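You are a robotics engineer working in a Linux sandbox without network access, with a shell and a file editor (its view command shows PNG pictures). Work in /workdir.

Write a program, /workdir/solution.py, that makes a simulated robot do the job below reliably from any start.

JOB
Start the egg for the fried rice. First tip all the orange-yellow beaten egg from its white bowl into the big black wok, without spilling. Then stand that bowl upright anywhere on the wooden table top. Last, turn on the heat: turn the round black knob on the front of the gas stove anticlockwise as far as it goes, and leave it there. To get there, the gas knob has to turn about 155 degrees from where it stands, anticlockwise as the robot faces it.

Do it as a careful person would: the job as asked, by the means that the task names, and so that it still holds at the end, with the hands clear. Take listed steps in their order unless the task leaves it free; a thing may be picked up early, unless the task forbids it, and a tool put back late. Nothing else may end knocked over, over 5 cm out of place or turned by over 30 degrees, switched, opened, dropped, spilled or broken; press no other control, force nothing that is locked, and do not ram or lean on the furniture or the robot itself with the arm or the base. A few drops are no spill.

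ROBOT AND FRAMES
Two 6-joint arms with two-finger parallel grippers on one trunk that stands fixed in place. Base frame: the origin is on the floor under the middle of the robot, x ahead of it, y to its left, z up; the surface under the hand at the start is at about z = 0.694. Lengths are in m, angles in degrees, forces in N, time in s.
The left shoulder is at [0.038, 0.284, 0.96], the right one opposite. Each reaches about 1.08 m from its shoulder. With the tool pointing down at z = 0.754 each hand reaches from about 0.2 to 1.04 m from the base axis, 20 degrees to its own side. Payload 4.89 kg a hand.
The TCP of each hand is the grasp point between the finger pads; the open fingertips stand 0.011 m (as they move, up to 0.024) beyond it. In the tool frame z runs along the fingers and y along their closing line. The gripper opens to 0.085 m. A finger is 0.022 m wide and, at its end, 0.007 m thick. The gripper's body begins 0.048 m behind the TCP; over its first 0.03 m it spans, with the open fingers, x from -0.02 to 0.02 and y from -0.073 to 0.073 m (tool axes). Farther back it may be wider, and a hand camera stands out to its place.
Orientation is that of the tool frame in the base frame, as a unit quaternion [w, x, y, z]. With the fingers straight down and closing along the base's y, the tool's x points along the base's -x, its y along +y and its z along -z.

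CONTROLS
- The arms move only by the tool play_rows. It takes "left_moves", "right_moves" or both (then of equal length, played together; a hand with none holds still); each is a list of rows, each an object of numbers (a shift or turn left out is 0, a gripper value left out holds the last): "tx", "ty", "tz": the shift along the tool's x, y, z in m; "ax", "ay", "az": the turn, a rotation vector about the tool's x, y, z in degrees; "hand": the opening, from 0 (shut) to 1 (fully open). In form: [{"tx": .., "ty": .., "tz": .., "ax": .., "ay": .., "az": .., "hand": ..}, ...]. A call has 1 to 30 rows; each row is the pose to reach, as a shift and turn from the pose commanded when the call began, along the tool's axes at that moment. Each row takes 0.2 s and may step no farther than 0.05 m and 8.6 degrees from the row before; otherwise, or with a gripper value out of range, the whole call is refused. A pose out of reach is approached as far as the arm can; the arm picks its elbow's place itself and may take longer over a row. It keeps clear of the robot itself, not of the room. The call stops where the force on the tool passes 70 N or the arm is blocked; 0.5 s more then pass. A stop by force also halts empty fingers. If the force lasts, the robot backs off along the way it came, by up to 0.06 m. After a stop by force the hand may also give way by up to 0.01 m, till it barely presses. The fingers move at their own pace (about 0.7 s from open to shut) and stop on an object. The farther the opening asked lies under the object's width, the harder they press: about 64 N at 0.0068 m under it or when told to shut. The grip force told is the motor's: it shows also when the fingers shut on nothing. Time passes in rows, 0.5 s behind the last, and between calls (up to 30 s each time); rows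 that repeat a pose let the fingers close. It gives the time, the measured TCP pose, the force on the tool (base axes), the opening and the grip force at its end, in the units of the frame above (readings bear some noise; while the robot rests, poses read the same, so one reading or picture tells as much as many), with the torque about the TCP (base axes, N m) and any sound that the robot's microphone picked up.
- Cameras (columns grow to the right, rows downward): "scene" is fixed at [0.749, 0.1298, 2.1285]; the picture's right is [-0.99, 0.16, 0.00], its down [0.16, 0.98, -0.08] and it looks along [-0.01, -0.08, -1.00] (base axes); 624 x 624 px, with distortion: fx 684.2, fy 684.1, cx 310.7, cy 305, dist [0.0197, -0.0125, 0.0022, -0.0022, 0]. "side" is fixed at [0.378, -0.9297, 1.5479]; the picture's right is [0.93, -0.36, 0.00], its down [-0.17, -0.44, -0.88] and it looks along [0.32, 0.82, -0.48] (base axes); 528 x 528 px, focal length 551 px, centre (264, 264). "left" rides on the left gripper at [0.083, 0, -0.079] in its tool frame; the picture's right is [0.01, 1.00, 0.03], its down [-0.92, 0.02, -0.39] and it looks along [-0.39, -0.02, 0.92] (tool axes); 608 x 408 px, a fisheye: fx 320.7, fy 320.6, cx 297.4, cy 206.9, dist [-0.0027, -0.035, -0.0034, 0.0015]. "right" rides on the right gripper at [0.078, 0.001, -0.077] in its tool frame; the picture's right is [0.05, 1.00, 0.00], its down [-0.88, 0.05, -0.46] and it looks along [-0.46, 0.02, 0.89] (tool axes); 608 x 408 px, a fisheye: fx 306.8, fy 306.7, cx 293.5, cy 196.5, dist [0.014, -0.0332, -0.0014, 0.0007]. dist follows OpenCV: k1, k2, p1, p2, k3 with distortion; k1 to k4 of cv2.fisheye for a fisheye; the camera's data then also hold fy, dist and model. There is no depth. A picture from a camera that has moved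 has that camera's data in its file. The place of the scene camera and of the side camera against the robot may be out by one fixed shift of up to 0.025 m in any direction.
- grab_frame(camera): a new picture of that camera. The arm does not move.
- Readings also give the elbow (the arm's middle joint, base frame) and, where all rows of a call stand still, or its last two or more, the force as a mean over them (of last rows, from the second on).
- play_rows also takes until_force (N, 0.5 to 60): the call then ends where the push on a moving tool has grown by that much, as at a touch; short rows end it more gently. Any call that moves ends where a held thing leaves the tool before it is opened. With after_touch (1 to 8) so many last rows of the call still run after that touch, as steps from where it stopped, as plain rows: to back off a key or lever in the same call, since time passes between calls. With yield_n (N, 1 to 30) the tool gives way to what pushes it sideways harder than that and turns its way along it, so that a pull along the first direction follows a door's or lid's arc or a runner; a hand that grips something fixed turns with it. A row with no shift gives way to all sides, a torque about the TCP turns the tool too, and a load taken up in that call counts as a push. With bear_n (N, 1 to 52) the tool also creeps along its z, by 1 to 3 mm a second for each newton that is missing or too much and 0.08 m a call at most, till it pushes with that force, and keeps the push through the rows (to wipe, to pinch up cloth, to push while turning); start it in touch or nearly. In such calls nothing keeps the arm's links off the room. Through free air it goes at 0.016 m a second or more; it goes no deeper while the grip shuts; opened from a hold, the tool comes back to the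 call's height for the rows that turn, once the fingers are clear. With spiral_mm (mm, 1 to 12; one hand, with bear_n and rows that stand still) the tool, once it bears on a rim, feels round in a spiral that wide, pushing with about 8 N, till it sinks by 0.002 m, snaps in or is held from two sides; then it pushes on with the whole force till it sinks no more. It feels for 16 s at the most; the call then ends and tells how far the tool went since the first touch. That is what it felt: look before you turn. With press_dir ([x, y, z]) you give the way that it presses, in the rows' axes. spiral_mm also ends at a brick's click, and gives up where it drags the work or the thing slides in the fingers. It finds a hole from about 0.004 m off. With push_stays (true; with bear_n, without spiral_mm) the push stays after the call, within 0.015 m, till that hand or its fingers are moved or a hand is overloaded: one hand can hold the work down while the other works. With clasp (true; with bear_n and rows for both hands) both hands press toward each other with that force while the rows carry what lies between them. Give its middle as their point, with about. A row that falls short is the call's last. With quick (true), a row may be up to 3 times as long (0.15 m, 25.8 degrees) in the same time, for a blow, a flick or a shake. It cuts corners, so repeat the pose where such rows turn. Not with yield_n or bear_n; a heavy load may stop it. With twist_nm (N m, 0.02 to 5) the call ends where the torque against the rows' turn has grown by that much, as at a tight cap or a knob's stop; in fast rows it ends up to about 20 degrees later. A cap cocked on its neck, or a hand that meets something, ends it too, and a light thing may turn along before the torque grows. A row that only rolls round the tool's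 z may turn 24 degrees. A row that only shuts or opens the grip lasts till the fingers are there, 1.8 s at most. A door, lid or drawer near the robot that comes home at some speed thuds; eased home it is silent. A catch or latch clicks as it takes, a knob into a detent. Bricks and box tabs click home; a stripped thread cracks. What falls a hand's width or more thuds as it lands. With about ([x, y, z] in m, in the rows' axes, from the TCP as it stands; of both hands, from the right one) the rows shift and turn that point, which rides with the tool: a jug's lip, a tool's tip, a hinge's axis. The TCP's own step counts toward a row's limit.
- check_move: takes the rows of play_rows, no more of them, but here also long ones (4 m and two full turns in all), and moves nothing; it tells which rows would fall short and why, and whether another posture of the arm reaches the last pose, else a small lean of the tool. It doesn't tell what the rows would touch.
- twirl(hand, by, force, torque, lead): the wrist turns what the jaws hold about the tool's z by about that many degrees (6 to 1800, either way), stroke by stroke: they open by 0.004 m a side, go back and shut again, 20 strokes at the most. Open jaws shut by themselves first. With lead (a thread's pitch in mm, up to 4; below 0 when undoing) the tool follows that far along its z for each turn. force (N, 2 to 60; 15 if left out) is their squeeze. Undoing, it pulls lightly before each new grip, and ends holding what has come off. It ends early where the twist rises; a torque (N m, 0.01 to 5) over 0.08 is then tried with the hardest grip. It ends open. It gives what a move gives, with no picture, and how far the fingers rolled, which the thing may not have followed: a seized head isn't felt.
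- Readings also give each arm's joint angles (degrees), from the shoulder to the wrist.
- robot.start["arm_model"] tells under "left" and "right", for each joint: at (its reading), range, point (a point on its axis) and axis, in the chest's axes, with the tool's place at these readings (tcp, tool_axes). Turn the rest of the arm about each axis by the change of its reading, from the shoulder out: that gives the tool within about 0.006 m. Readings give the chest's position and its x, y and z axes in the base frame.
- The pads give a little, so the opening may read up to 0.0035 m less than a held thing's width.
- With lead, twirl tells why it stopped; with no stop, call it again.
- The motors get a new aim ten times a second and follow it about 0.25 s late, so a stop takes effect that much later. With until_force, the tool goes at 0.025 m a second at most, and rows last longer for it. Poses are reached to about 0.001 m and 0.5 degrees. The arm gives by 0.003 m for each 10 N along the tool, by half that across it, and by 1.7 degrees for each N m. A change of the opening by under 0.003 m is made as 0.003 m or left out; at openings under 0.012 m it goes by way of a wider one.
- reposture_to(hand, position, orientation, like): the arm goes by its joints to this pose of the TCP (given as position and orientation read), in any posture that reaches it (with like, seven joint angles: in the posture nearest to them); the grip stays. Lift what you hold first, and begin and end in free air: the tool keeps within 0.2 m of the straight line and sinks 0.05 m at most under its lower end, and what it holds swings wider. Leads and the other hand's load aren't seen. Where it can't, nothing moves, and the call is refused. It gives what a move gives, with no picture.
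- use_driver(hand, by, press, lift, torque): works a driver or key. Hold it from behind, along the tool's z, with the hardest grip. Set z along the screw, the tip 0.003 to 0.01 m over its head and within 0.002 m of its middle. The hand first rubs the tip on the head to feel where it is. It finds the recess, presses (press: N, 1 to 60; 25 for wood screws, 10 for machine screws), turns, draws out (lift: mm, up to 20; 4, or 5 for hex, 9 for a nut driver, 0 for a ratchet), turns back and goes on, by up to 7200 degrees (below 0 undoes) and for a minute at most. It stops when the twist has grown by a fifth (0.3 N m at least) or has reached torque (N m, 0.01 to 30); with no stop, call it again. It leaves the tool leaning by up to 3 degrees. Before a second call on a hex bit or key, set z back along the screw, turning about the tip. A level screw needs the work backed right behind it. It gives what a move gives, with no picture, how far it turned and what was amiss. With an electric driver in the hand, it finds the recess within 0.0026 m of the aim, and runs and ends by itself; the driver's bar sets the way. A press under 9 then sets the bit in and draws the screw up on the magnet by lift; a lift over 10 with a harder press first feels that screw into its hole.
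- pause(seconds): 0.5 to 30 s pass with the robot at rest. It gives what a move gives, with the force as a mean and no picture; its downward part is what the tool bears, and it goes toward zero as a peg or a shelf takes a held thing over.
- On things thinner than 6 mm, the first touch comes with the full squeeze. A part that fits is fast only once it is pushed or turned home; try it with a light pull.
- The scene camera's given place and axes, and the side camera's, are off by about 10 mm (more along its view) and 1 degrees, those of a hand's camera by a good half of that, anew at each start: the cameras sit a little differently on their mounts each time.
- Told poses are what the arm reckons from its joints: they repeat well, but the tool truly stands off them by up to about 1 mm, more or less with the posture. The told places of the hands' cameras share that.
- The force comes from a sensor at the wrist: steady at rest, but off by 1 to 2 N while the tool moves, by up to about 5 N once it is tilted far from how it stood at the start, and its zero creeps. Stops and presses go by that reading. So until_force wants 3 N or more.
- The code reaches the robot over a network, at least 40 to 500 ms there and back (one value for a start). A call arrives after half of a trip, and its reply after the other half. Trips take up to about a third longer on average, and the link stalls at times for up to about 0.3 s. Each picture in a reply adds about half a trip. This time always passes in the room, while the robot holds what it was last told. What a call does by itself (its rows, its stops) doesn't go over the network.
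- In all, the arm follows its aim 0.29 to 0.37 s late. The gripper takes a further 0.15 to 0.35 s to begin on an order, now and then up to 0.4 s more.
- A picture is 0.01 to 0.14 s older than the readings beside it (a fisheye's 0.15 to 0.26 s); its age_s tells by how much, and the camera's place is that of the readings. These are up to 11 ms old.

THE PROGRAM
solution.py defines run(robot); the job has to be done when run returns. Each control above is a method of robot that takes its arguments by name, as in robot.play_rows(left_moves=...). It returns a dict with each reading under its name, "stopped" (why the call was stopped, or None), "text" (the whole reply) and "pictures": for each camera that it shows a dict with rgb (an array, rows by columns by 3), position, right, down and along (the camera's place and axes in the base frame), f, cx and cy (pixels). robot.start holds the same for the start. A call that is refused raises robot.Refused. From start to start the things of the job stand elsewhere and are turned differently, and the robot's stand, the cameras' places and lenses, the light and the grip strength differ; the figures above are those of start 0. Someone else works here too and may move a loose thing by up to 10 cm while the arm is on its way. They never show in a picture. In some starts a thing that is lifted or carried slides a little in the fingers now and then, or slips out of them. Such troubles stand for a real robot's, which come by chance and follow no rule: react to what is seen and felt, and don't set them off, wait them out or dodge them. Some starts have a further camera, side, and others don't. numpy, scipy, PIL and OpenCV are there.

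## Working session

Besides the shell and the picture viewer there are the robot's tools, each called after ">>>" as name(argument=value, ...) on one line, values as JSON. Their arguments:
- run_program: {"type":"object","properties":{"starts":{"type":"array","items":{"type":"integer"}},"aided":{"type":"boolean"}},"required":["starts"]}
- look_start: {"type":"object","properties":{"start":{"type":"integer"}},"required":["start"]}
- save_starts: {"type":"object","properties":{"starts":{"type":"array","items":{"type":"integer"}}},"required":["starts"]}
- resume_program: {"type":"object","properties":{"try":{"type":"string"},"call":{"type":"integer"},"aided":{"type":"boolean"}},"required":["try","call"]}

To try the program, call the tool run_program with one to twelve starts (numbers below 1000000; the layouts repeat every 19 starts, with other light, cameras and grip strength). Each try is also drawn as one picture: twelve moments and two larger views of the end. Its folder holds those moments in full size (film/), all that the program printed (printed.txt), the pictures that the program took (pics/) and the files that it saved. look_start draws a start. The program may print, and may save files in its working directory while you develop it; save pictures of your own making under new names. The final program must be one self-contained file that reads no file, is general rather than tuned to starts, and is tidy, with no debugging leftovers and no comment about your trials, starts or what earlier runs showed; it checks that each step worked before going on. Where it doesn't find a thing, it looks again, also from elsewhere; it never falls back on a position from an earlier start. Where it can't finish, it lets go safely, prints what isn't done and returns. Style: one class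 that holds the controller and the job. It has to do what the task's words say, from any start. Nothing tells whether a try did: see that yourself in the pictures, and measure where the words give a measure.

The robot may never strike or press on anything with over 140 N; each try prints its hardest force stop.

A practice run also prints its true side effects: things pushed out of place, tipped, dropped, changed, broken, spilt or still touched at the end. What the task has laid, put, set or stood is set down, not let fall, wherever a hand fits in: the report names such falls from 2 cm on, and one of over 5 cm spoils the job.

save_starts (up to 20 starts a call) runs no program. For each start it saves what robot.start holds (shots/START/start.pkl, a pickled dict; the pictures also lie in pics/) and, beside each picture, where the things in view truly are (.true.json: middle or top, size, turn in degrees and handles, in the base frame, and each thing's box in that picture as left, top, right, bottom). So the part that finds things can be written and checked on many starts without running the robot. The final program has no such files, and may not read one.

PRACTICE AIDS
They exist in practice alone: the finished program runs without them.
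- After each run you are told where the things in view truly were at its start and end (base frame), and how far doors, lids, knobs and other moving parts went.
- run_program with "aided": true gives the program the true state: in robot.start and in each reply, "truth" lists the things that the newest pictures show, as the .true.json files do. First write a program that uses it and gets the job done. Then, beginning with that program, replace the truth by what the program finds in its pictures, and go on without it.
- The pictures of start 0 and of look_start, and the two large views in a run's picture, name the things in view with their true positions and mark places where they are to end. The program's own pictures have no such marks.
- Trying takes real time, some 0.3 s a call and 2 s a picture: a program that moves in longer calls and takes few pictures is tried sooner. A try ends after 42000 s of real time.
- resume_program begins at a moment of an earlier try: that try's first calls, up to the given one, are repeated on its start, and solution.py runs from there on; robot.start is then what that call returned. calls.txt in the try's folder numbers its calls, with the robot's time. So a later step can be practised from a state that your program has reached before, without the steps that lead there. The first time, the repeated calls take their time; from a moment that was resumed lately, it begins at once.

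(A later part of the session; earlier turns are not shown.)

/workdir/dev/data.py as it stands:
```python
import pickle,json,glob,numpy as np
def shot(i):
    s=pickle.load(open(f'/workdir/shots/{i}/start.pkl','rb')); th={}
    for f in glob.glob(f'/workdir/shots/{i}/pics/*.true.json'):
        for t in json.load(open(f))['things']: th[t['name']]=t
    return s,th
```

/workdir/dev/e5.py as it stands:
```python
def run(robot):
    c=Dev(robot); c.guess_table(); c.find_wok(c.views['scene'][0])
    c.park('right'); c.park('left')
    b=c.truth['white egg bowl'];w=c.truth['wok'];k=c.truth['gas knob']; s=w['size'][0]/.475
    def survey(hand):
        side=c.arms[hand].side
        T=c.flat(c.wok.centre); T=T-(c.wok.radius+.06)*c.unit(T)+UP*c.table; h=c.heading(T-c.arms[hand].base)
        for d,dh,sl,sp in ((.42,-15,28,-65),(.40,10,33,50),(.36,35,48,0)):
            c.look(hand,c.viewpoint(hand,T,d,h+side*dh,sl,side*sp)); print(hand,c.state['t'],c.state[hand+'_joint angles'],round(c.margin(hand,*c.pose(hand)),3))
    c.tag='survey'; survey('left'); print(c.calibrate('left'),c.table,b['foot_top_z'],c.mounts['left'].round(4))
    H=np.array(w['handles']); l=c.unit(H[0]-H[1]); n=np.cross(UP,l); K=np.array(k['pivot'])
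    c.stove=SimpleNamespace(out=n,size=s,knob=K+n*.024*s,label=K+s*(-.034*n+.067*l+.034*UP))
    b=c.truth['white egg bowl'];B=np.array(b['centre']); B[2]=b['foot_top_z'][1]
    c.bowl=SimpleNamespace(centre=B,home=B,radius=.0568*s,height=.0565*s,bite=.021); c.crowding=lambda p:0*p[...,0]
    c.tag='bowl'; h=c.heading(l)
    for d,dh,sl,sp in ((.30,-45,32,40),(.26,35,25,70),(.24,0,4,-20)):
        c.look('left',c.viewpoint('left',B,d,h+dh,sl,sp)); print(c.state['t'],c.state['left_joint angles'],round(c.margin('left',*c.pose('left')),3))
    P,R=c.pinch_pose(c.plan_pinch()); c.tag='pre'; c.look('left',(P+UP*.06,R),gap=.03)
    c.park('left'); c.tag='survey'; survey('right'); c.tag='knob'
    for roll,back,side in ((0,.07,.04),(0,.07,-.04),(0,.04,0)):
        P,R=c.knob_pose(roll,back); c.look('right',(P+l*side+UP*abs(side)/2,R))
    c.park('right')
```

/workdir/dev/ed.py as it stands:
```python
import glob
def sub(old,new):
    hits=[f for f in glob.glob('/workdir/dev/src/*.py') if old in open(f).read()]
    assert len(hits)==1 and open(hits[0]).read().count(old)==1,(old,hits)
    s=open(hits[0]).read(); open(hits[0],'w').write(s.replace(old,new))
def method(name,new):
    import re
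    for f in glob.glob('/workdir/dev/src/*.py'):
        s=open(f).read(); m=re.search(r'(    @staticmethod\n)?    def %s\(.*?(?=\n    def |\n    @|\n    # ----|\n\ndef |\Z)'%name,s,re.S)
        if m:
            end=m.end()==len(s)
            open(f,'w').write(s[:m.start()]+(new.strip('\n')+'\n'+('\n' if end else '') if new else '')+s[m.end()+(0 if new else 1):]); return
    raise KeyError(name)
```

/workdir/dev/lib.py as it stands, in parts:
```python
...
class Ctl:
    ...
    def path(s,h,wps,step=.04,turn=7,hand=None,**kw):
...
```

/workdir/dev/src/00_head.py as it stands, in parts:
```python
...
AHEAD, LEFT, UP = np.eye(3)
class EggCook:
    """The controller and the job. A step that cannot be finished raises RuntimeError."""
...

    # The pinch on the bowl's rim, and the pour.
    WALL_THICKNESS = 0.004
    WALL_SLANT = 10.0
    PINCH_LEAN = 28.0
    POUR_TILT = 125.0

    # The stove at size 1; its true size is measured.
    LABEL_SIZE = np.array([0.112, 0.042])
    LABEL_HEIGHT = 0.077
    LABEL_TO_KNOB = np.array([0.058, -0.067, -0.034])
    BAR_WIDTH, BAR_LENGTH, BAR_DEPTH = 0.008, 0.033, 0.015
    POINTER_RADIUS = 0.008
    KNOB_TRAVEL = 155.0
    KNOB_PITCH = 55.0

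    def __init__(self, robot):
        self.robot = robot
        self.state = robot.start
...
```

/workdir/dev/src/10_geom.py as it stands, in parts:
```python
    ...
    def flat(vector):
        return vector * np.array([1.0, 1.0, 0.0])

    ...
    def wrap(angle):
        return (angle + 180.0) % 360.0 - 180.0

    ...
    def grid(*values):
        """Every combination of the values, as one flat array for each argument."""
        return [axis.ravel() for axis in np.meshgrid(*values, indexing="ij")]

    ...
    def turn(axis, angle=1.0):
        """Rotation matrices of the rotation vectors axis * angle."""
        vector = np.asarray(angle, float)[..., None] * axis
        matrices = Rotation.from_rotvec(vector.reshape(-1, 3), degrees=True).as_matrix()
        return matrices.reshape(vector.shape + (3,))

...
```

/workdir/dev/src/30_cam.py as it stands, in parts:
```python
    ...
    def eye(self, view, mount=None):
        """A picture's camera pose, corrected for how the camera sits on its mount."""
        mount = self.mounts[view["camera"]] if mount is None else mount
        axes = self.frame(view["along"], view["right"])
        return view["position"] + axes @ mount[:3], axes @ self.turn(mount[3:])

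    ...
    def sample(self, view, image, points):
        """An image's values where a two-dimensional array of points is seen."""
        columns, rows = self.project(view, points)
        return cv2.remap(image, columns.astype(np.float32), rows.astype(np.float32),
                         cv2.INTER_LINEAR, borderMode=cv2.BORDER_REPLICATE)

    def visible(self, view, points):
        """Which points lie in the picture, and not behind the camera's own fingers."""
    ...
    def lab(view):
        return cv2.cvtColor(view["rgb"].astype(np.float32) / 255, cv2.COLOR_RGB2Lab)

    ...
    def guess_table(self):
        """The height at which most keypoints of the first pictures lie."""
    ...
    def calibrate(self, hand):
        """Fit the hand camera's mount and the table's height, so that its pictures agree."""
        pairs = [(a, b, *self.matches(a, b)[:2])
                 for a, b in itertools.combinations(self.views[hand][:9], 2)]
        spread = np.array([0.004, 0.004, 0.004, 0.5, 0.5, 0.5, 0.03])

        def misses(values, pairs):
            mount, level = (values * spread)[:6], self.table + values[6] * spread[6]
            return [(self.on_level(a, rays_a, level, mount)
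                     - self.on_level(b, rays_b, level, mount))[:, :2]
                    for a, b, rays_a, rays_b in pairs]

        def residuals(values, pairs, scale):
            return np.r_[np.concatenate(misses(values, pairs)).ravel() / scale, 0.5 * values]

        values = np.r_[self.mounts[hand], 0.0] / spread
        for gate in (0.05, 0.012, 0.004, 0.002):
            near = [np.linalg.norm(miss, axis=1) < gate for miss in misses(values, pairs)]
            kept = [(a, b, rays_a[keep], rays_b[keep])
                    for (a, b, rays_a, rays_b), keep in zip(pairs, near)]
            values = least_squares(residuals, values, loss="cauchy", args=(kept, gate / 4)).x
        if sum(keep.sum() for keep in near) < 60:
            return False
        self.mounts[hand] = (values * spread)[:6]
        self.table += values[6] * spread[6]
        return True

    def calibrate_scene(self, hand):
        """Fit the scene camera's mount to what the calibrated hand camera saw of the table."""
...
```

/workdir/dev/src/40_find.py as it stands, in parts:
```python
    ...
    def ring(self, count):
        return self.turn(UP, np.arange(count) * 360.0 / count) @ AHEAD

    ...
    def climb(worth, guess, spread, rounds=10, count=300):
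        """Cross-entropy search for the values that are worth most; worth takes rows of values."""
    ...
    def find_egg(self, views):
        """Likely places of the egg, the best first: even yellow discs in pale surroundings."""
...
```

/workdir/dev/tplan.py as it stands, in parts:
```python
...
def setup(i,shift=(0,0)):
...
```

>>> run_program(starts=[0,5,8,10,11,15,17,23,24,30], aided=true)

```text
start 0: the program ran to its end; ended at 77 s after 43 calls; force stops 0; side effects: none; picture: runs/009_start0/film.png
truly, at the start (base frame, m): white egg bowl middle [0.565, 0.097, 0.723], turned 32.0 degrees; wok middle [0.918, 0.024, 0.871], turned -88.0 degrees; gas knob middle [0.69, -0.05, 0.737], turned to 0.0 degrees (shut 0.0, open 160.0)
truly, at the end (base frame, m): white egg bowl middle [0.565, 0.097, 0.723], turned 32.0 degrees; wok middle [0.918, 0.024, 0.871], turned -88.0 degrees; gas knob middle [0.69, -0.05, 0.737], turned to 0.0 degrees (shut 0.0, open 160.0)
truly, parts that move: gas knob turns from 0 (shut) to 160 (open) degrees: 0 at the start, 0 to 0 on the way, 0 at the end; cartridge bay lid turns from 0 (shut) to 105 (open) degrees: -0 at the start, -0 to -0 on the way, -0 at the end; cartridge lock slider slides from 0 (shut) to 22 (open) mm: 22.1 at the start, 22.1 to 22.1 on the way, 22.1 at the end; dial turns from 0 (shut) to 355 (open) degrees: 0 at the start, 0 to 0 on the way, 0 at the end
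True 0.6948215276161583 [0.694, 0.751] [ 0.0042 -0.0069  0.0057 -0.5263 -0.1367 -0.2298]

start 5: the program ran to its end; ended at 74 s after 43 calls; force stops 0; side effects: none; picture: runs/009_start5/film.png
truly, at the start (base frame, m): white egg bowl middle [0.425, 0.451, 0.843], turned -120.0 degrees; wok middle [0.854, -0.128, 1.016], turned -93.0 degrees; gas knob middle [0.583, -0.194, 0.86], turned to 0.0 degrees (shut 0.0, open 160.0)
truly, at the end (base frame, m): white egg bowl middle [0.425, 0.451, 0.843], turned -120.0 degrees; wok middle [0.854, -0.128, 1.016], turned -93.0 degrees; gas knob middle [0.583, -0.194, 0.86], turned to 0.0 degrees (shut 0.0, open 160.0)
truly, parts that move: gas knob turns from 0 (shut) to 160 (open) degrees: 0 at the start, 0 to 0 on the way, 0 at the end; cartridge bay lid turns from 0 (shut) to 105 (open) degrees: -0 at the start, -0 to -0 on the way, -0 at the end; cartridge lock slider slides from 0 (shut) to 26 (open) mm: 25.8 at the start, 25.8 to 25.8 on the way, 25.8 at the end; dial turns from 0 (shut) to 355 (open) degrees: 0 at the start, 0 to 0 on the way, 0 at the end
True 0.8111385516143701 [0.81, 0.876] [ 0.0013  0.0006 -0.0032  0.1344 -0.004   0.3771]

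start 8: the program ran to its end; ended at 84 s after 43 calls; force stops 0; side effects: none; picture: runs/009_start8/film.png
truly, at the start (base frame, m): white egg bowl middle [0.528, 0.452, 0.809], turned -127.0 degrees; wok middle [0.972, -0.085, 0.974], turned -95.0 degrees; gas knob middle [0.711, -0.136, 0.825], turned to 0.0 degrees (shut 0.0, open 160.0)
truly, at the end (base frame, m): white egg bowl middle [0.528, 0.452, 0.809], turned -127.0 degrees; wok middle [0.972, -0.085, 0.974], turned -95.0 degrees; wooden table top [0.78, -0.083, 0.778], turned -95.0 degrees; gas knob middle [0.711, -0.136, 0.825], turned to 0.0 degrees (shut 0.0, open 160.0)
truly, parts that move: gas knob turns from 0 (shut) to 160 (open) degrees: 0 at the start, 0 to 0 on the way, 0 at the end; cartridge bay lid turns from 0 (shut) to 105 (open) degrees: -0 at the start, -0 to -0 on the way, -0 at the end; cartridge lock slider slides from 0 (shut) to 25 (open) mm: 24.5 at the start, 24.5 to 24.5 on the way, 24.5 at the end; dial turns from 0 (shut) to 355 (open) degrees: 0 at the start, 0 to 0 on the way, 0 at the end
True 0.7777532426055515 [0.778, 0.84] [ 1.700e-03 -2.700e-03  7.000e-03  1.000e-04  1.085e-01 -5.585e-01]

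start 10: the program ran to its end; ended at 67 s after 43 calls; force stops 0; side effects: none; picture: runs/009_start10/film.png
truly, at the start (base frame, m): white egg bowl middle [0.565, 0.097, 0.806], turned -22.0 degrees; wok middle [0.941, -0.067, 0.973], turned -92.0 degrees; gas knob middle [0.681, -0.133, 0.822], turned to 0.0 degrees (shut 0.0, open 160.0)
truly, at the end (base frame, m): white egg bowl middle [0.565, 0.097, 0.806], turned -22.0 degrees; wok middle [0.941, -0.067, 0.973], turned -92.0 degrees; gas knob middle [0.681, -0.133, 0.822], turned to 0.0 degrees (shut 0.0, open 160.0)
truly, parts that move: gas knob turns from 0 (shut) to 160 (open) degrees: 0 at the start, 0 to 0 on the way, 0 at the end; cartridge bay lid turns from 0 (shut) to 105 (open) degrees: -0 at the start, -0 to -0 on the way, -0 at the end; cartridge lock slider slides from 0 (shut) to 25 (open) mm: 24.2 at the start, 24.2 to 24.2 on the way, 24.2 at the end; dial turns from 0 (shut) to 355 (open) degrees: 0 at the start, 0 to 0 on the way, 0 at the end
True 0.7746409119231146 [0.774, 0.837] [ 0.0016  0.0071  0.005   0.4437 -0.1093 -0.0475]

start 11: the program ran to its end; ended at 68 s after 43 calls; force stops 0; side effects: none; picture: runs/009_start11/film.png
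truly, at the start (base frame, m): white egg bowl middle [0.512, 0.525, 0.743], turned 49.0 degrees; wok middle [0.912, 0.053, 0.895], turned -87.0 degrees; gas knob middle [0.68, -0.025, 0.758], turned to 0.0 degrees (shut 0.0, open 160.0)
truly, at the end (base frame, m): white egg bowl middle [0.512, 0.525, 0.743], turned 49.0 degrees; wok middle [0.912, 0.053, 0.895], turned -87.0 degrees; gas knob middle [0.68, -0.025, 0.758], turned to 0.0 degrees (shut 0.0, open 160.0)
truly, parts that move: gas knob turns from 0 (shut) to 160 (open) degrees: 0 at the start, 0 to 0 on the way, 0 at the end; cartridge bay lid turns from 0 (shut) to 105 (open) degrees: -0 at the start, -0 to -0 on the way, -0 at the end; cartridge lock slider slides from 0 (shut) to 23 (open) mm: 22.6 at the start, 22.6 to 22.6 on the way, 22.6 at the end; dial turns from 0 (shut) to 355 (open) degrees: 0 at the start, 0 to 0 on the way, 0 at the end
True 0.7152151319318328 [0.715, 0.772] [ 0.0054 -0.001  -0.0046 -0.1943 -0.4093  0.0551]

start 15: the program ran to its end; ended at 70 s after 43 calls; force stops 0; side effects: none; picture: runs/009_start15/film.png
truly, at the start (base frame, m): white egg bowl middle [0.388, 0.417, 0.825], turned 179.0 degrees; wok middle [0.902, 0.046, 0.994], turned -84.0 degrees; gas knob middle [0.648, -0.055, 0.841], turned to 0.0 degrees (shut 0.0, open 160.0)
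truly, at the end (base frame, m): white egg bowl middle [0.388, 0.417, 0.825], turned 179.0 degrees; wok middle [0.902, 0.046, 0.994], turned -84.0 degrees; gas knob middle [0.648, -0.055, 0.841], turned to 0.0 degrees (shut 0.0, open 160.0)
truly, parts that move: gas knob turns from 0 (shut) to 160 (open) degrees: 0 at the start, 0 to 0 on the way, 0 at the end; cartridge bay lid turns from 0 (shut) to 105 (open) degrees: -0 at the start, -0 to -0 on the way, -0 at the end; cartridge lock slider slides from 0 (shut) to 25 (open) mm: 25.2 at the start, 25.2 to 25.2 on the way, 25.2 at the end; dial turns from 0 (shut) to 355 (open) degrees: 0 at the start, 0 to 0 on the way, 0 at the end
True 0.7922510849162989 [0.793, 0.857] [-0.0007 -0.0007  0.0077  0.5856  0.0365 -0.6075]

start 17: the program ran to its end; ended at 71 s after 43 calls; force stops 0; side effects: none; picture: runs/009_start17/film.png
truly, at the start (base frame, m): white egg bowl middle [0.365, 0.507, 0.739], turned 84.0 degrees; wok middle [0.858, 0.098, 0.89], turned -84.0 degrees; gas knob middle [0.632, 0.007, 0.754], turned to 0.0 degrees (shut 0.0, open 160.0)
truly, at the end (base frame, m): white egg bowl middle [0.365, 0.507, 0.739], turned 84.0 degrees; wok middle [0.858, 0.098, 0.89], turned -84.0 degrees; gas knob middle [0.632, 0.007, 0.754], turned to 0.0 degrees (shut 0.0, open 160.0)
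truly, parts that move: gas knob turns from 0 (shut) to 160 (open) degrees: 0 at the start, 0 to 0 on the way, 0 at the end; cartridge bay lid turns from 0 (shut) to 105 (open) degrees: -0 at the start, -0 to -0 on the way, -0 at the end; cartridge lock slider slides from 0 (shut) to 23 (open) mm: 22.5 at the start, 22.5 to 22.5 on the way, 22.5 at the end; dial turns from 0 (shut) to 355 (open) degrees: 0 at the start, 0 to 0 on the way, 0 at the end
True 0.7105044237644412 [0.71, 0.768] [ 0.0011 -0.0027 -0.0109  0.4877  0.302  -0.3718]

start 23: the program ran to its end; ended at 72 s after 43 calls; force stops 0; side effects: none; picture: runs/009_start23/film.png
truly, at the start (base frame, m): white egg bowl middle [0.488, 0.112, 0.828], turned -177.0 degrees; wok middle [0.907, -0.134, 0.998], turned -95.0 degrees; gas knob middle [0.638, -0.188, 0.845], turned to 0.0 degrees (shut 0.0, open 160.0)
truly, at the end (base frame, m): white egg bowl middle [0.488, 0.112, 0.828], turned -177.0 degrees; wok middle [0.907, -0.134, 0.998], turned -95.0 degrees; gas knob middle [0.638, -0.188, 0.845], turned to 0.0 degrees (shut 0.0, open 160.0)
truly, parts that move: gas knob turns from 0 (shut) to 160 (open) degrees: 0 at the start, 0 to 0 on the way, 0 at the end; cartridge bay lid turns from 0 (shut) to 105 (open) degrees: -0 at the start, -0 to -0 on the way, -0 at the end; cartridge lock slider slides from 0 (shut) to 25 (open) mm: 22.6 at the start, 22.6 to 22.6 on the way, 22.6 at the end; dial turns from 0 (shut) to 355 (open) degrees: -0 at the start, -0 to -0 on the way, -0 at the end
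True 0.7957456241071448 [0.796, 0.86] [ 0.004   0.0025  0.0042 -0.5075 -0.405  -0.0407]

start 24: the program ran to its end; ended at 69 s after 43 calls; force stops 0; side effects: none; picture: runs/009_start24/film.png
truly, at the start (base frame, m): white egg bowl middle [0.425, 0.451, 0.843], turned -120.0 degrees; wok middle [0.854, -0.128, 1.016], turned -93.0 degrees; gas knob middle [0.583, -0.194, 0.86], turned to 0.0 degrees (shut 0.0, open 160.0)
truly, at the end (base frame, m): white egg bowl middle [0.425, 0.451, 0.843], turned -120.0 degrees; wok middle [0.854, -0.128, 1.016], turned -93.0 degrees; gas knob middle [0.583, -0.194, 0.86], turned to 0.0 degrees (shut 0.0, open 160.0)
truly, parts that move: gas knob turns from 0 (shut) to 160 (open) degrees: 0 at the start, 0 to 0 on the way, 0 at the end; cartridge bay lid turns from 0 (shut) to 105 (open) degrees: -0 at the start, -0 to -0 on the way, -0 at the end; cartridge lock slider slides from 0 (shut) to 26 (open) mm: 25.8 at the start, 25.8 to 25.8 on the way, 25.8 at the end; dial turns from 0 (shut) to 355 (open) degrees: 0 at the start, 0 to 0 on the way, 0 at the end
True 0.8107455672445931 [0.81, 0.876] [ 0.0034 -0.0039 -0.0218  0.0232  0.1875  0.05  ]

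start 30: the program ran to its end; ended at 66 s after 43 calls; force stops 0; side effects: none; picture: runs/009_start30/film.png
truly, at the start (base frame, m): white egg bowl middle [0.512, 0.525, 0.743], turned 49.0 degrees; wok middle [0.912, 0.053, 0.895], turned -87.0 degrees; gas knob middle [0.68, -0.025, 0.758], turned to 0.0 degrees (shut 0.0, open 160.0)
truly, at the end (base frame, m): white egg bowl middle [0.512, 0.525, 0.743], turned 49.0 degrees; wok middle [0.912, 0.053, 0.895], turned -87.0 degrees; gas knob middle [0.68, -0.025, 0.758], turned to 0.0 degrees (shut 0.0, open 160.0)
truly, parts that move: gas knob turns from 0 (shut) to 160 (open) degrees: 0 at the start, 0 to 0 on the way, 0 at the end; cartridge bay lid turns from 0 (shut) to 105 (open) degrees: -0 at the start, -0 to -0 on the way, -0 at the end; cartridge lock slider slides from 0 (shut) to 23 (open) mm: 22.6 at the start, 22.6 to 22.6 on the way, 22.6 at the end; dial turns from 0 (shut) to 355 (open) degrees: 0 at the start, 0 to 0 on the way, 0 at the end
True 0.7151275179406924 [0.715, 0.772] [ 0.0066 -0.005  -0.      0.1573  0.0976 -0.0881]
```

```bash
cd /workdir/dev; python3 - <<'E'
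from ed import *
sub('np.array([0.004, 0.004, 0.004, 0.5','np.array([0.004, 0.004, 0.009, 0.5')
method('find_wok','''
    def shade(self, view, blur=0.7):
        """The logarithm of a picture's whiteness, which shows edges alike in any light."""
        return cv2.GaussianBlur(np.log(view["rgb"].min(2).astype(np.float32) + 15), (0, 0), blur)

    def contrast(self, views, images, inner, outer, scale):
        """For each row of points, how much brighter the inner ones are than the outer: up to 1."""
        total, count = 0.0, 0.0
        for view, image in zip(views, images):
            step = self.sample(view, image, inner) - self.sample(view, image, outer)
            seen = self.visible(view, outer)
            total = total + (np.tanh(step / scale).clip(-0.2) * seen).sum(1)
            count = count + seen.sum(1) + 0.3 * (~seen).sum(1)
        return total / count

    def find_wok(self, view):
        """The wok is the big round edge that is dark inside; its rim is about a radius high."""
        shades = [self.shade(view, 1.2)]

        def worth(values, band):
            centres = np.column_stack([values[:, :2], self.table + 1.05 * values[:, 2]])
            inner, outer = (centres[:, None] + (values[:, 2, None, None] + shift) * self.ring(48)
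                            for shift in (-band, band))
            return self.contrast([view], shades, inner, outer, 0.6)

        tries = np.column_stack(self.grid(np.arange(0.5, 1.25, 0.015), np.arange(-0.6, 0.6, 0.015),
                                          np.arange(0.18, 0.28, 0.02)))
        guess = tries[np.argmax(worth(tries, 0.02))]
        (x, y, radius), score = self.climb(lambda values: worth(values, 0.01), guess, [0.01] * 3)
        if score > 0.35:
            self.wok = SimpleNamespace(centre=np.array([x, y, self.table + 1.05 * radius]),
                                       radius=radius, top=self.table + 1.21 * radius, score=score)
        return score > 0.35

    def find_stove(self, views):
        """The stove's place, heading and size, from the white label on its lid, before the wok."""
        shades = [self.shade(view) for view in views]
        marks = np.linspace(-0.9, 0.9, 14)
        border = np.array([(end, mark) for end in (-1, 1) for mark in marks]
                          + [(mark, end) for end in (-1, 1) for mark in marks[1::2]])

        def worth(values, band):
            axes = self.turn(UP, values[:, 3])[..., :2].swapaxes(1, 2)
            edge = values[:, 4, None, None] * border * self.LABEL_SIZE / 2
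            inner, outer = (values[:, None, :3] + (edge + shift * np.trunc(border)) @ axes
                            for shift in (-band, band))
            return self.contrast(views, shades, inner, outer, 1.2)

        size = self.wok.radius / self.WOK_RADIUS
        heading, out, aside = self.grid(self.heading(-self.wok.centre) + np.arange(-72, 73, 4.0),
                                        np.arange(0.14, 0.25, 0.005), np.arange(-0.06, 0.061, 0.008))
        places = self.flat(self.wok.centre) + self.table * UP + size * np.einsum(
            "nij,jn->ni", self.turn(UP, heading), [out, aside, 0 * out + self.LABEL_HEIGHT])
        tries = np.column_stack([places, heading, 0 * out + size])
        values = tries[np.argmax(worth(tries, 0.006))]
        for band in (0.004, 0.0015):
            values, score = self.climb(lambda values: worth(values, band), values,
                                       band * np.array([1, 1, 1, 800, 8]), 14)
        if score > 0.2:
            label, axes, size = values[:3], self.turn(UP, values[3]), values[4]
            self.stove = SimpleNamespace(label=label, out=axes[:, 0], size=size, score=score,
                                         knob=label + size * axes @ self.LABEL_TO_KNOB)
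        return score > 0.2

    def rim_contrast(self, views, shades, centres, axes, radii, band):
        """How well circles fit the outer edge of the bowl's white rim."""
        spokes = self.ring(60) @ np.swapaxes(axes, -1, -2)
        inner, outer = (centres[:, None] + (np.reshape(radii, (-1, 1, 1)) + shift) * spokes
                        for shift in (-band, band))
        return self.contrast(views, shades, inner, outer, 0.35)

    def fit_rim(self, views, centre, radius, reach, sized=False):
        """Find an upright bowl's rim within reach of a guess: its middle, radius and score.

        A bowl that is already sized keeps its radius and height.
        """
        def worth(values, band):
            return self.rim_contrast(views, shades, values[:, :3], np.eye(3), values[:, 3], band)

        shades = [self.shade(view, 1.5) for view in views]
        shifts = np.arange(-reach, reach + 1e-4, 0.004)
        tries = np.r_[centre, radius] + np.column_stack(self.grid(shifts, shifts, (0,), (0,)))
        values = tries[np.argmax(worth(tries, 0.004))]
        free = np.array([1, 1, 0, 0] if sized else [1, 1, 1.5, 0.7])
        for band, blur in ((0.002, 1.2), (0.001, 0.7)):
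            shades = [self.shade(view, blur) for view in views]
            values, score = self.climb(lambda values: worth(values, band), values, band * free)
        return values[:3], values[3], score

    def egg_depth(self, views):
        """How far the egg's edge lies under the rim."""
        yellows = [cv2.GaussianBlur(self.lab(view)[..., 2], (0, 0), 1.0) for view in views]
        depths, shares = self.grid(np.arange(0.008, 0.045, 0.0005), np.arange(0.6, 0.95, 0.01))
        centres = self.bowl.centre - depths[:, None, None] * UP
        inner, outer = (centres + (shares[:, None, None] * self.bowl.radius + shift) * self.ring(48)
                        for shift in (-0.0015, 0.0015))
        self.dbg=shares[np.argmax(self.contrast(views, yellows, inner, outer, 30.0))]
        return depths[np.argmax(self.contrast(views, yellows, inner, outer, 30.0))]
''')
sub('LABEL_SIZE = np.array([0.112, 0.042])','WOK_RADIUS = 0.212\n    LABEL_SIZE = np.array([0.042, 0.112])')
sub('np.array([0.058, -0.067, -0.034])','np.array([0.058, 0.067, -0.034])')
E
cat > off.py <<'E'
from tplan import *
import os,re
def load(d):
    i=int(re.search(r'start(\d+)',d).group(1)); V=[pickle.load(open(f,'rb')) for f in sorted(glob.glob(d+'/v*.pkl'))]
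    g,K,l,n,s=setup(i%19); c=EggCook(g.robot); c.views={k:[v for v in V if v['camera']==k and v['tag'] in('start','survey','bowl')] for k in c.mounts}
    cf=d+'/cal.cache'
    if os.path.exists(cf): c.mounts,c.table=pickle.load(open(cf,'rb'))
    else:
        c.guess_table(); c.calibrate('left'); t=c.table; c.calibrate('right'); c.calibrate_scene('left'); print('table',round(t-g.table,4),round(c.table-g.table,4),c.mounts['scene'].round(3)); pickle.dump((c.mounts,c.table),open(cf,'wb'))
    sel=lambda cam,tag:[v for v in V if v['camera']==cam and v['tag']==tag]
    return i,c,g,K,l,n,s,sel
RUNS=sorted(glob.glob('../runs/00[89]_*'))
np.set_printoptions(suppress=True,linewidth=200)
mm=lambda x:np.round(np.array(x)*1000,1)
E
cat > t2.py <<'E'
from off import *
for d in RUNS:
    i,c,g,K,l,n,s,sel=load(d); A=np.column_stack([n,l,UP])
    c.find_wok(c.views['scene'][0]); out=[i,'wok',mm((c.wok.centre-g.wok.centre)@A),mm(c.wok.radius/s),round(c.wok.score,2)]
    for h in ('left','right'):
        c.find_stove(sel(h,'survey')); out+=['|',mm((c.stove.label-K)@A/s),round(c.wrap(c.heading(c.stove.out)-c.heading(n)),1),round(c.stove.size/s,3),round(c.stove.score,2)]
    bv=sel('left','bowl'); e=c.find_egg(bv); out+=['egg',c.dbg.round()]
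    ce,r,sc=c.fit_rim(bv,c.flat(e[0])+UP*(c.table+.06),.061,.024); out+=['rim',mm(ce-g.bowl.centre),mm(r/s),round(sc,2)]
    c.bowl=SimpleNamespace(centre=ce,radius=r); out+=['depth',mm(c.egg_depth(bv)),mm(c.egg_depth(bv[-1:])),c.dbg.round(2)]
    c2,_,sc=c.fit_rim(sel('left','pre'),ce,r,.024,True); out+=['pre',mm(c2-ce)[:2],round(sc,2)]
    print(*out)
E
python3 t2.py | sort -s -k1,1n
```

```text
table -0.0 -0.0 [-0.011 -0.018  0.01   0.285 -0.713 -0.168]
table -0.0003 -0.0005 [ 0.007 -0.008 -0.003 -0.334  0.29   0.656]
table 0.0008 0.0007 [-0.014 -0.     0.015  0.117  1.01   0.708]
0 wok [ -4.3  -4.7 -39.6] 173.0 0.73 | [-30.1  75.7  36.9] -0.7 0.941 0.44 | [-30.2  66.7  37. ] -0.6 0.908 0.52 egg [35. 11. 10.] rim [ 1.   1.1 -0.5] 57.4 0.81 depth 29.0 31.0 0.79 pre [-0.1 -0.4] 0.85
table 0.0002 0.001 [ 0.    -0.001  0.006  0.166  0.512  0.479]
table 0.0002 0.0001 [-0.026 -0.004  0.022  0.418 -0.139 -0.136]
table -0.0009 -0.0004 [ 0.014  0.005  0.019 -1.309 -0.512 -0.384]
table 0.0006 -0.0002 [ 0.002  0.     0.013  0.578  0.505 -0.842]
table -0.0003 0.0001 [ 0.005  0.001 -0.008 -0.544  0.38   0.184]
table 0.0006 -0.0001 [-0.009  0.003  0.01  -0.846  0.212  0.081]
table 0.0003 -0.0002 [0.018 0.024 0.013 0.131 0.248 0.543]
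table 0.0012 0.0001 [ 0.018 -0.003  0.03   0.253  0.137  0.526]
table -0.0003 0.0004 [ 0.006 -0.012  0.01   0.085 -0.271 -0.267]
3 wok [ -5.8  -3.2 -45.6] 168.7 0.66 | [-30.3  78.6  36.5] -0.4 0.881 0.53 | [-34.5  72.7  33.3] -1.2 1.005 0.39 egg [29. 18. 16.] rim [ 0.4  0.1 -0.5] 57.4 0.64 depth 33.0 32.5 0.8 pre [0.4 0.5] 0.59
5 wok [-21.2 -15.7 -39.4] 179.1 0.58 | [-30.6  77.5  37.2] -0.2 0.919 0.48 | [-31.   78.   36.3] -0.2 0.884 0.43 egg [29. 18. 16.] rim [ 0.2  1.9 -0.7] 57.6 0.55 depth 39.0 42.0 0.81 pre [ 0.1 -0.2] 0.52
8 wok [-17.    2.7 -45.5] 172.0 0.7 | [-30.2  68.6  36.1] -0.4 0.935 0.48 | [-31.   66.1  36.6] -0.4 0.894 0.44 egg [30. 10. 10.] rim [-0.4  0.3 -1. ] 57.5 0.58 depth 35.0 39.0 0.81 pre [0.3 0.4] 0.48
10 wok [-10.7  12.5 -46.5] 171.1 0.66 | [-30.7  69.5  36.4] -0.1 0.951 0.45 | [-31.6  66.9  35.9] -0.4 0.907 0.41 egg [37. 20. 19.] rim [-0.   0.8 -0.4] 57.5 0.77 depth 35.5 31.0 0.78 pre [-0.1  0.2] 0.7
11 wok [ -5.9   6.  -44.3] 169.9 0.67 | [-33.8  64.8  32.9] 0.3 0.915 0.39 | [-30.8  79.1  36.7] -0.3 0.888 0.47 egg [29. 18. 16.] rim [ 0.3  0.8 -0.2] 57.6 0.62 depth 32.5 39.5 0.82 pre [-0.2 -0.1] 0.64
13 wok [ -3.3  -6.9 -41.3] 172.1 0.7 | [-30.9  67.2  35.6] -0.2 0.919 0.46 | [-29.8  67.5  35.6] -0.7 0.94 0.36 egg [36. 10. 10.] rim [-0.1 -0.4 -0.8] 57.5 0.83 depth 30.5 33.0 0.8 pre [ 0.1 -0.1] 0.64
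15 wok [-18.6  14.  -45.5] 173.8 0.68 | [-30.3  68.8  36. ] -0.2 0.936 0.43 | [-32.5  80.   34.4] -0.9 0.88 0.4 egg [33. 15. 10.] rim [-0.2  0.2 -1.7] 57.5 0.81 depth 37.5 40.5 0.81 pre [-0.4  0.3] 0.72
17 wok [ -9.6 -15.9 -37.8] 176.1 0.64 | [-29.8  71.1  36.2] -0.4 0.995 0.53 | [-29.2  70.4  35.7] -0.2 0.973 0.48 egg [28. 11. 10.] rim [ 0.4  0.2 -1.3] 57.8 0.62 depth 31.0 34.5 0.8 pre [-0.2  0.6] 0.43
23 wok [-16.   -6.3 -44.6] 174.2 0.68 | [-30.7  67.6  35.7] -0.3 0.936 0.39 | [-31.1  79.2  35.7] -0.2 0.891 0.43 egg [35. 18. 14.] rim [-0.1  0.3 -1. ] 57.7 0.73 depth 36.5 42.5 0.81 pre [0.8 0.2] 0.76
24 wok [ -9.8  -0.5 -48.9] 171.6 0.63 | [-30.1  78.2  35.6] -0.2 0.897 0.41 | [-30.5  65.4  35.7] -0.4 0.887 0.46 egg [31. 17. 14.] rim [-1.1  0.3  0.8] 57.2 0.54 depth 37.0 34.5 0.79 pre [-0.6 -0.5] 0.61
30 wok [ -6.3  21.  -42.3] 172.1 0.65 | [-30.6  75.7  36.6] -0.6 0.946 0.46 | [-34.   73.4  33.9] -0.6 1.018 0.39 egg [26. 20. 13.] rim [ 0.5  0.1 -0.2] 57.4 0.61 depth 32.0 33.5 0.8 pre [-0.4  0.1] 0.57
```

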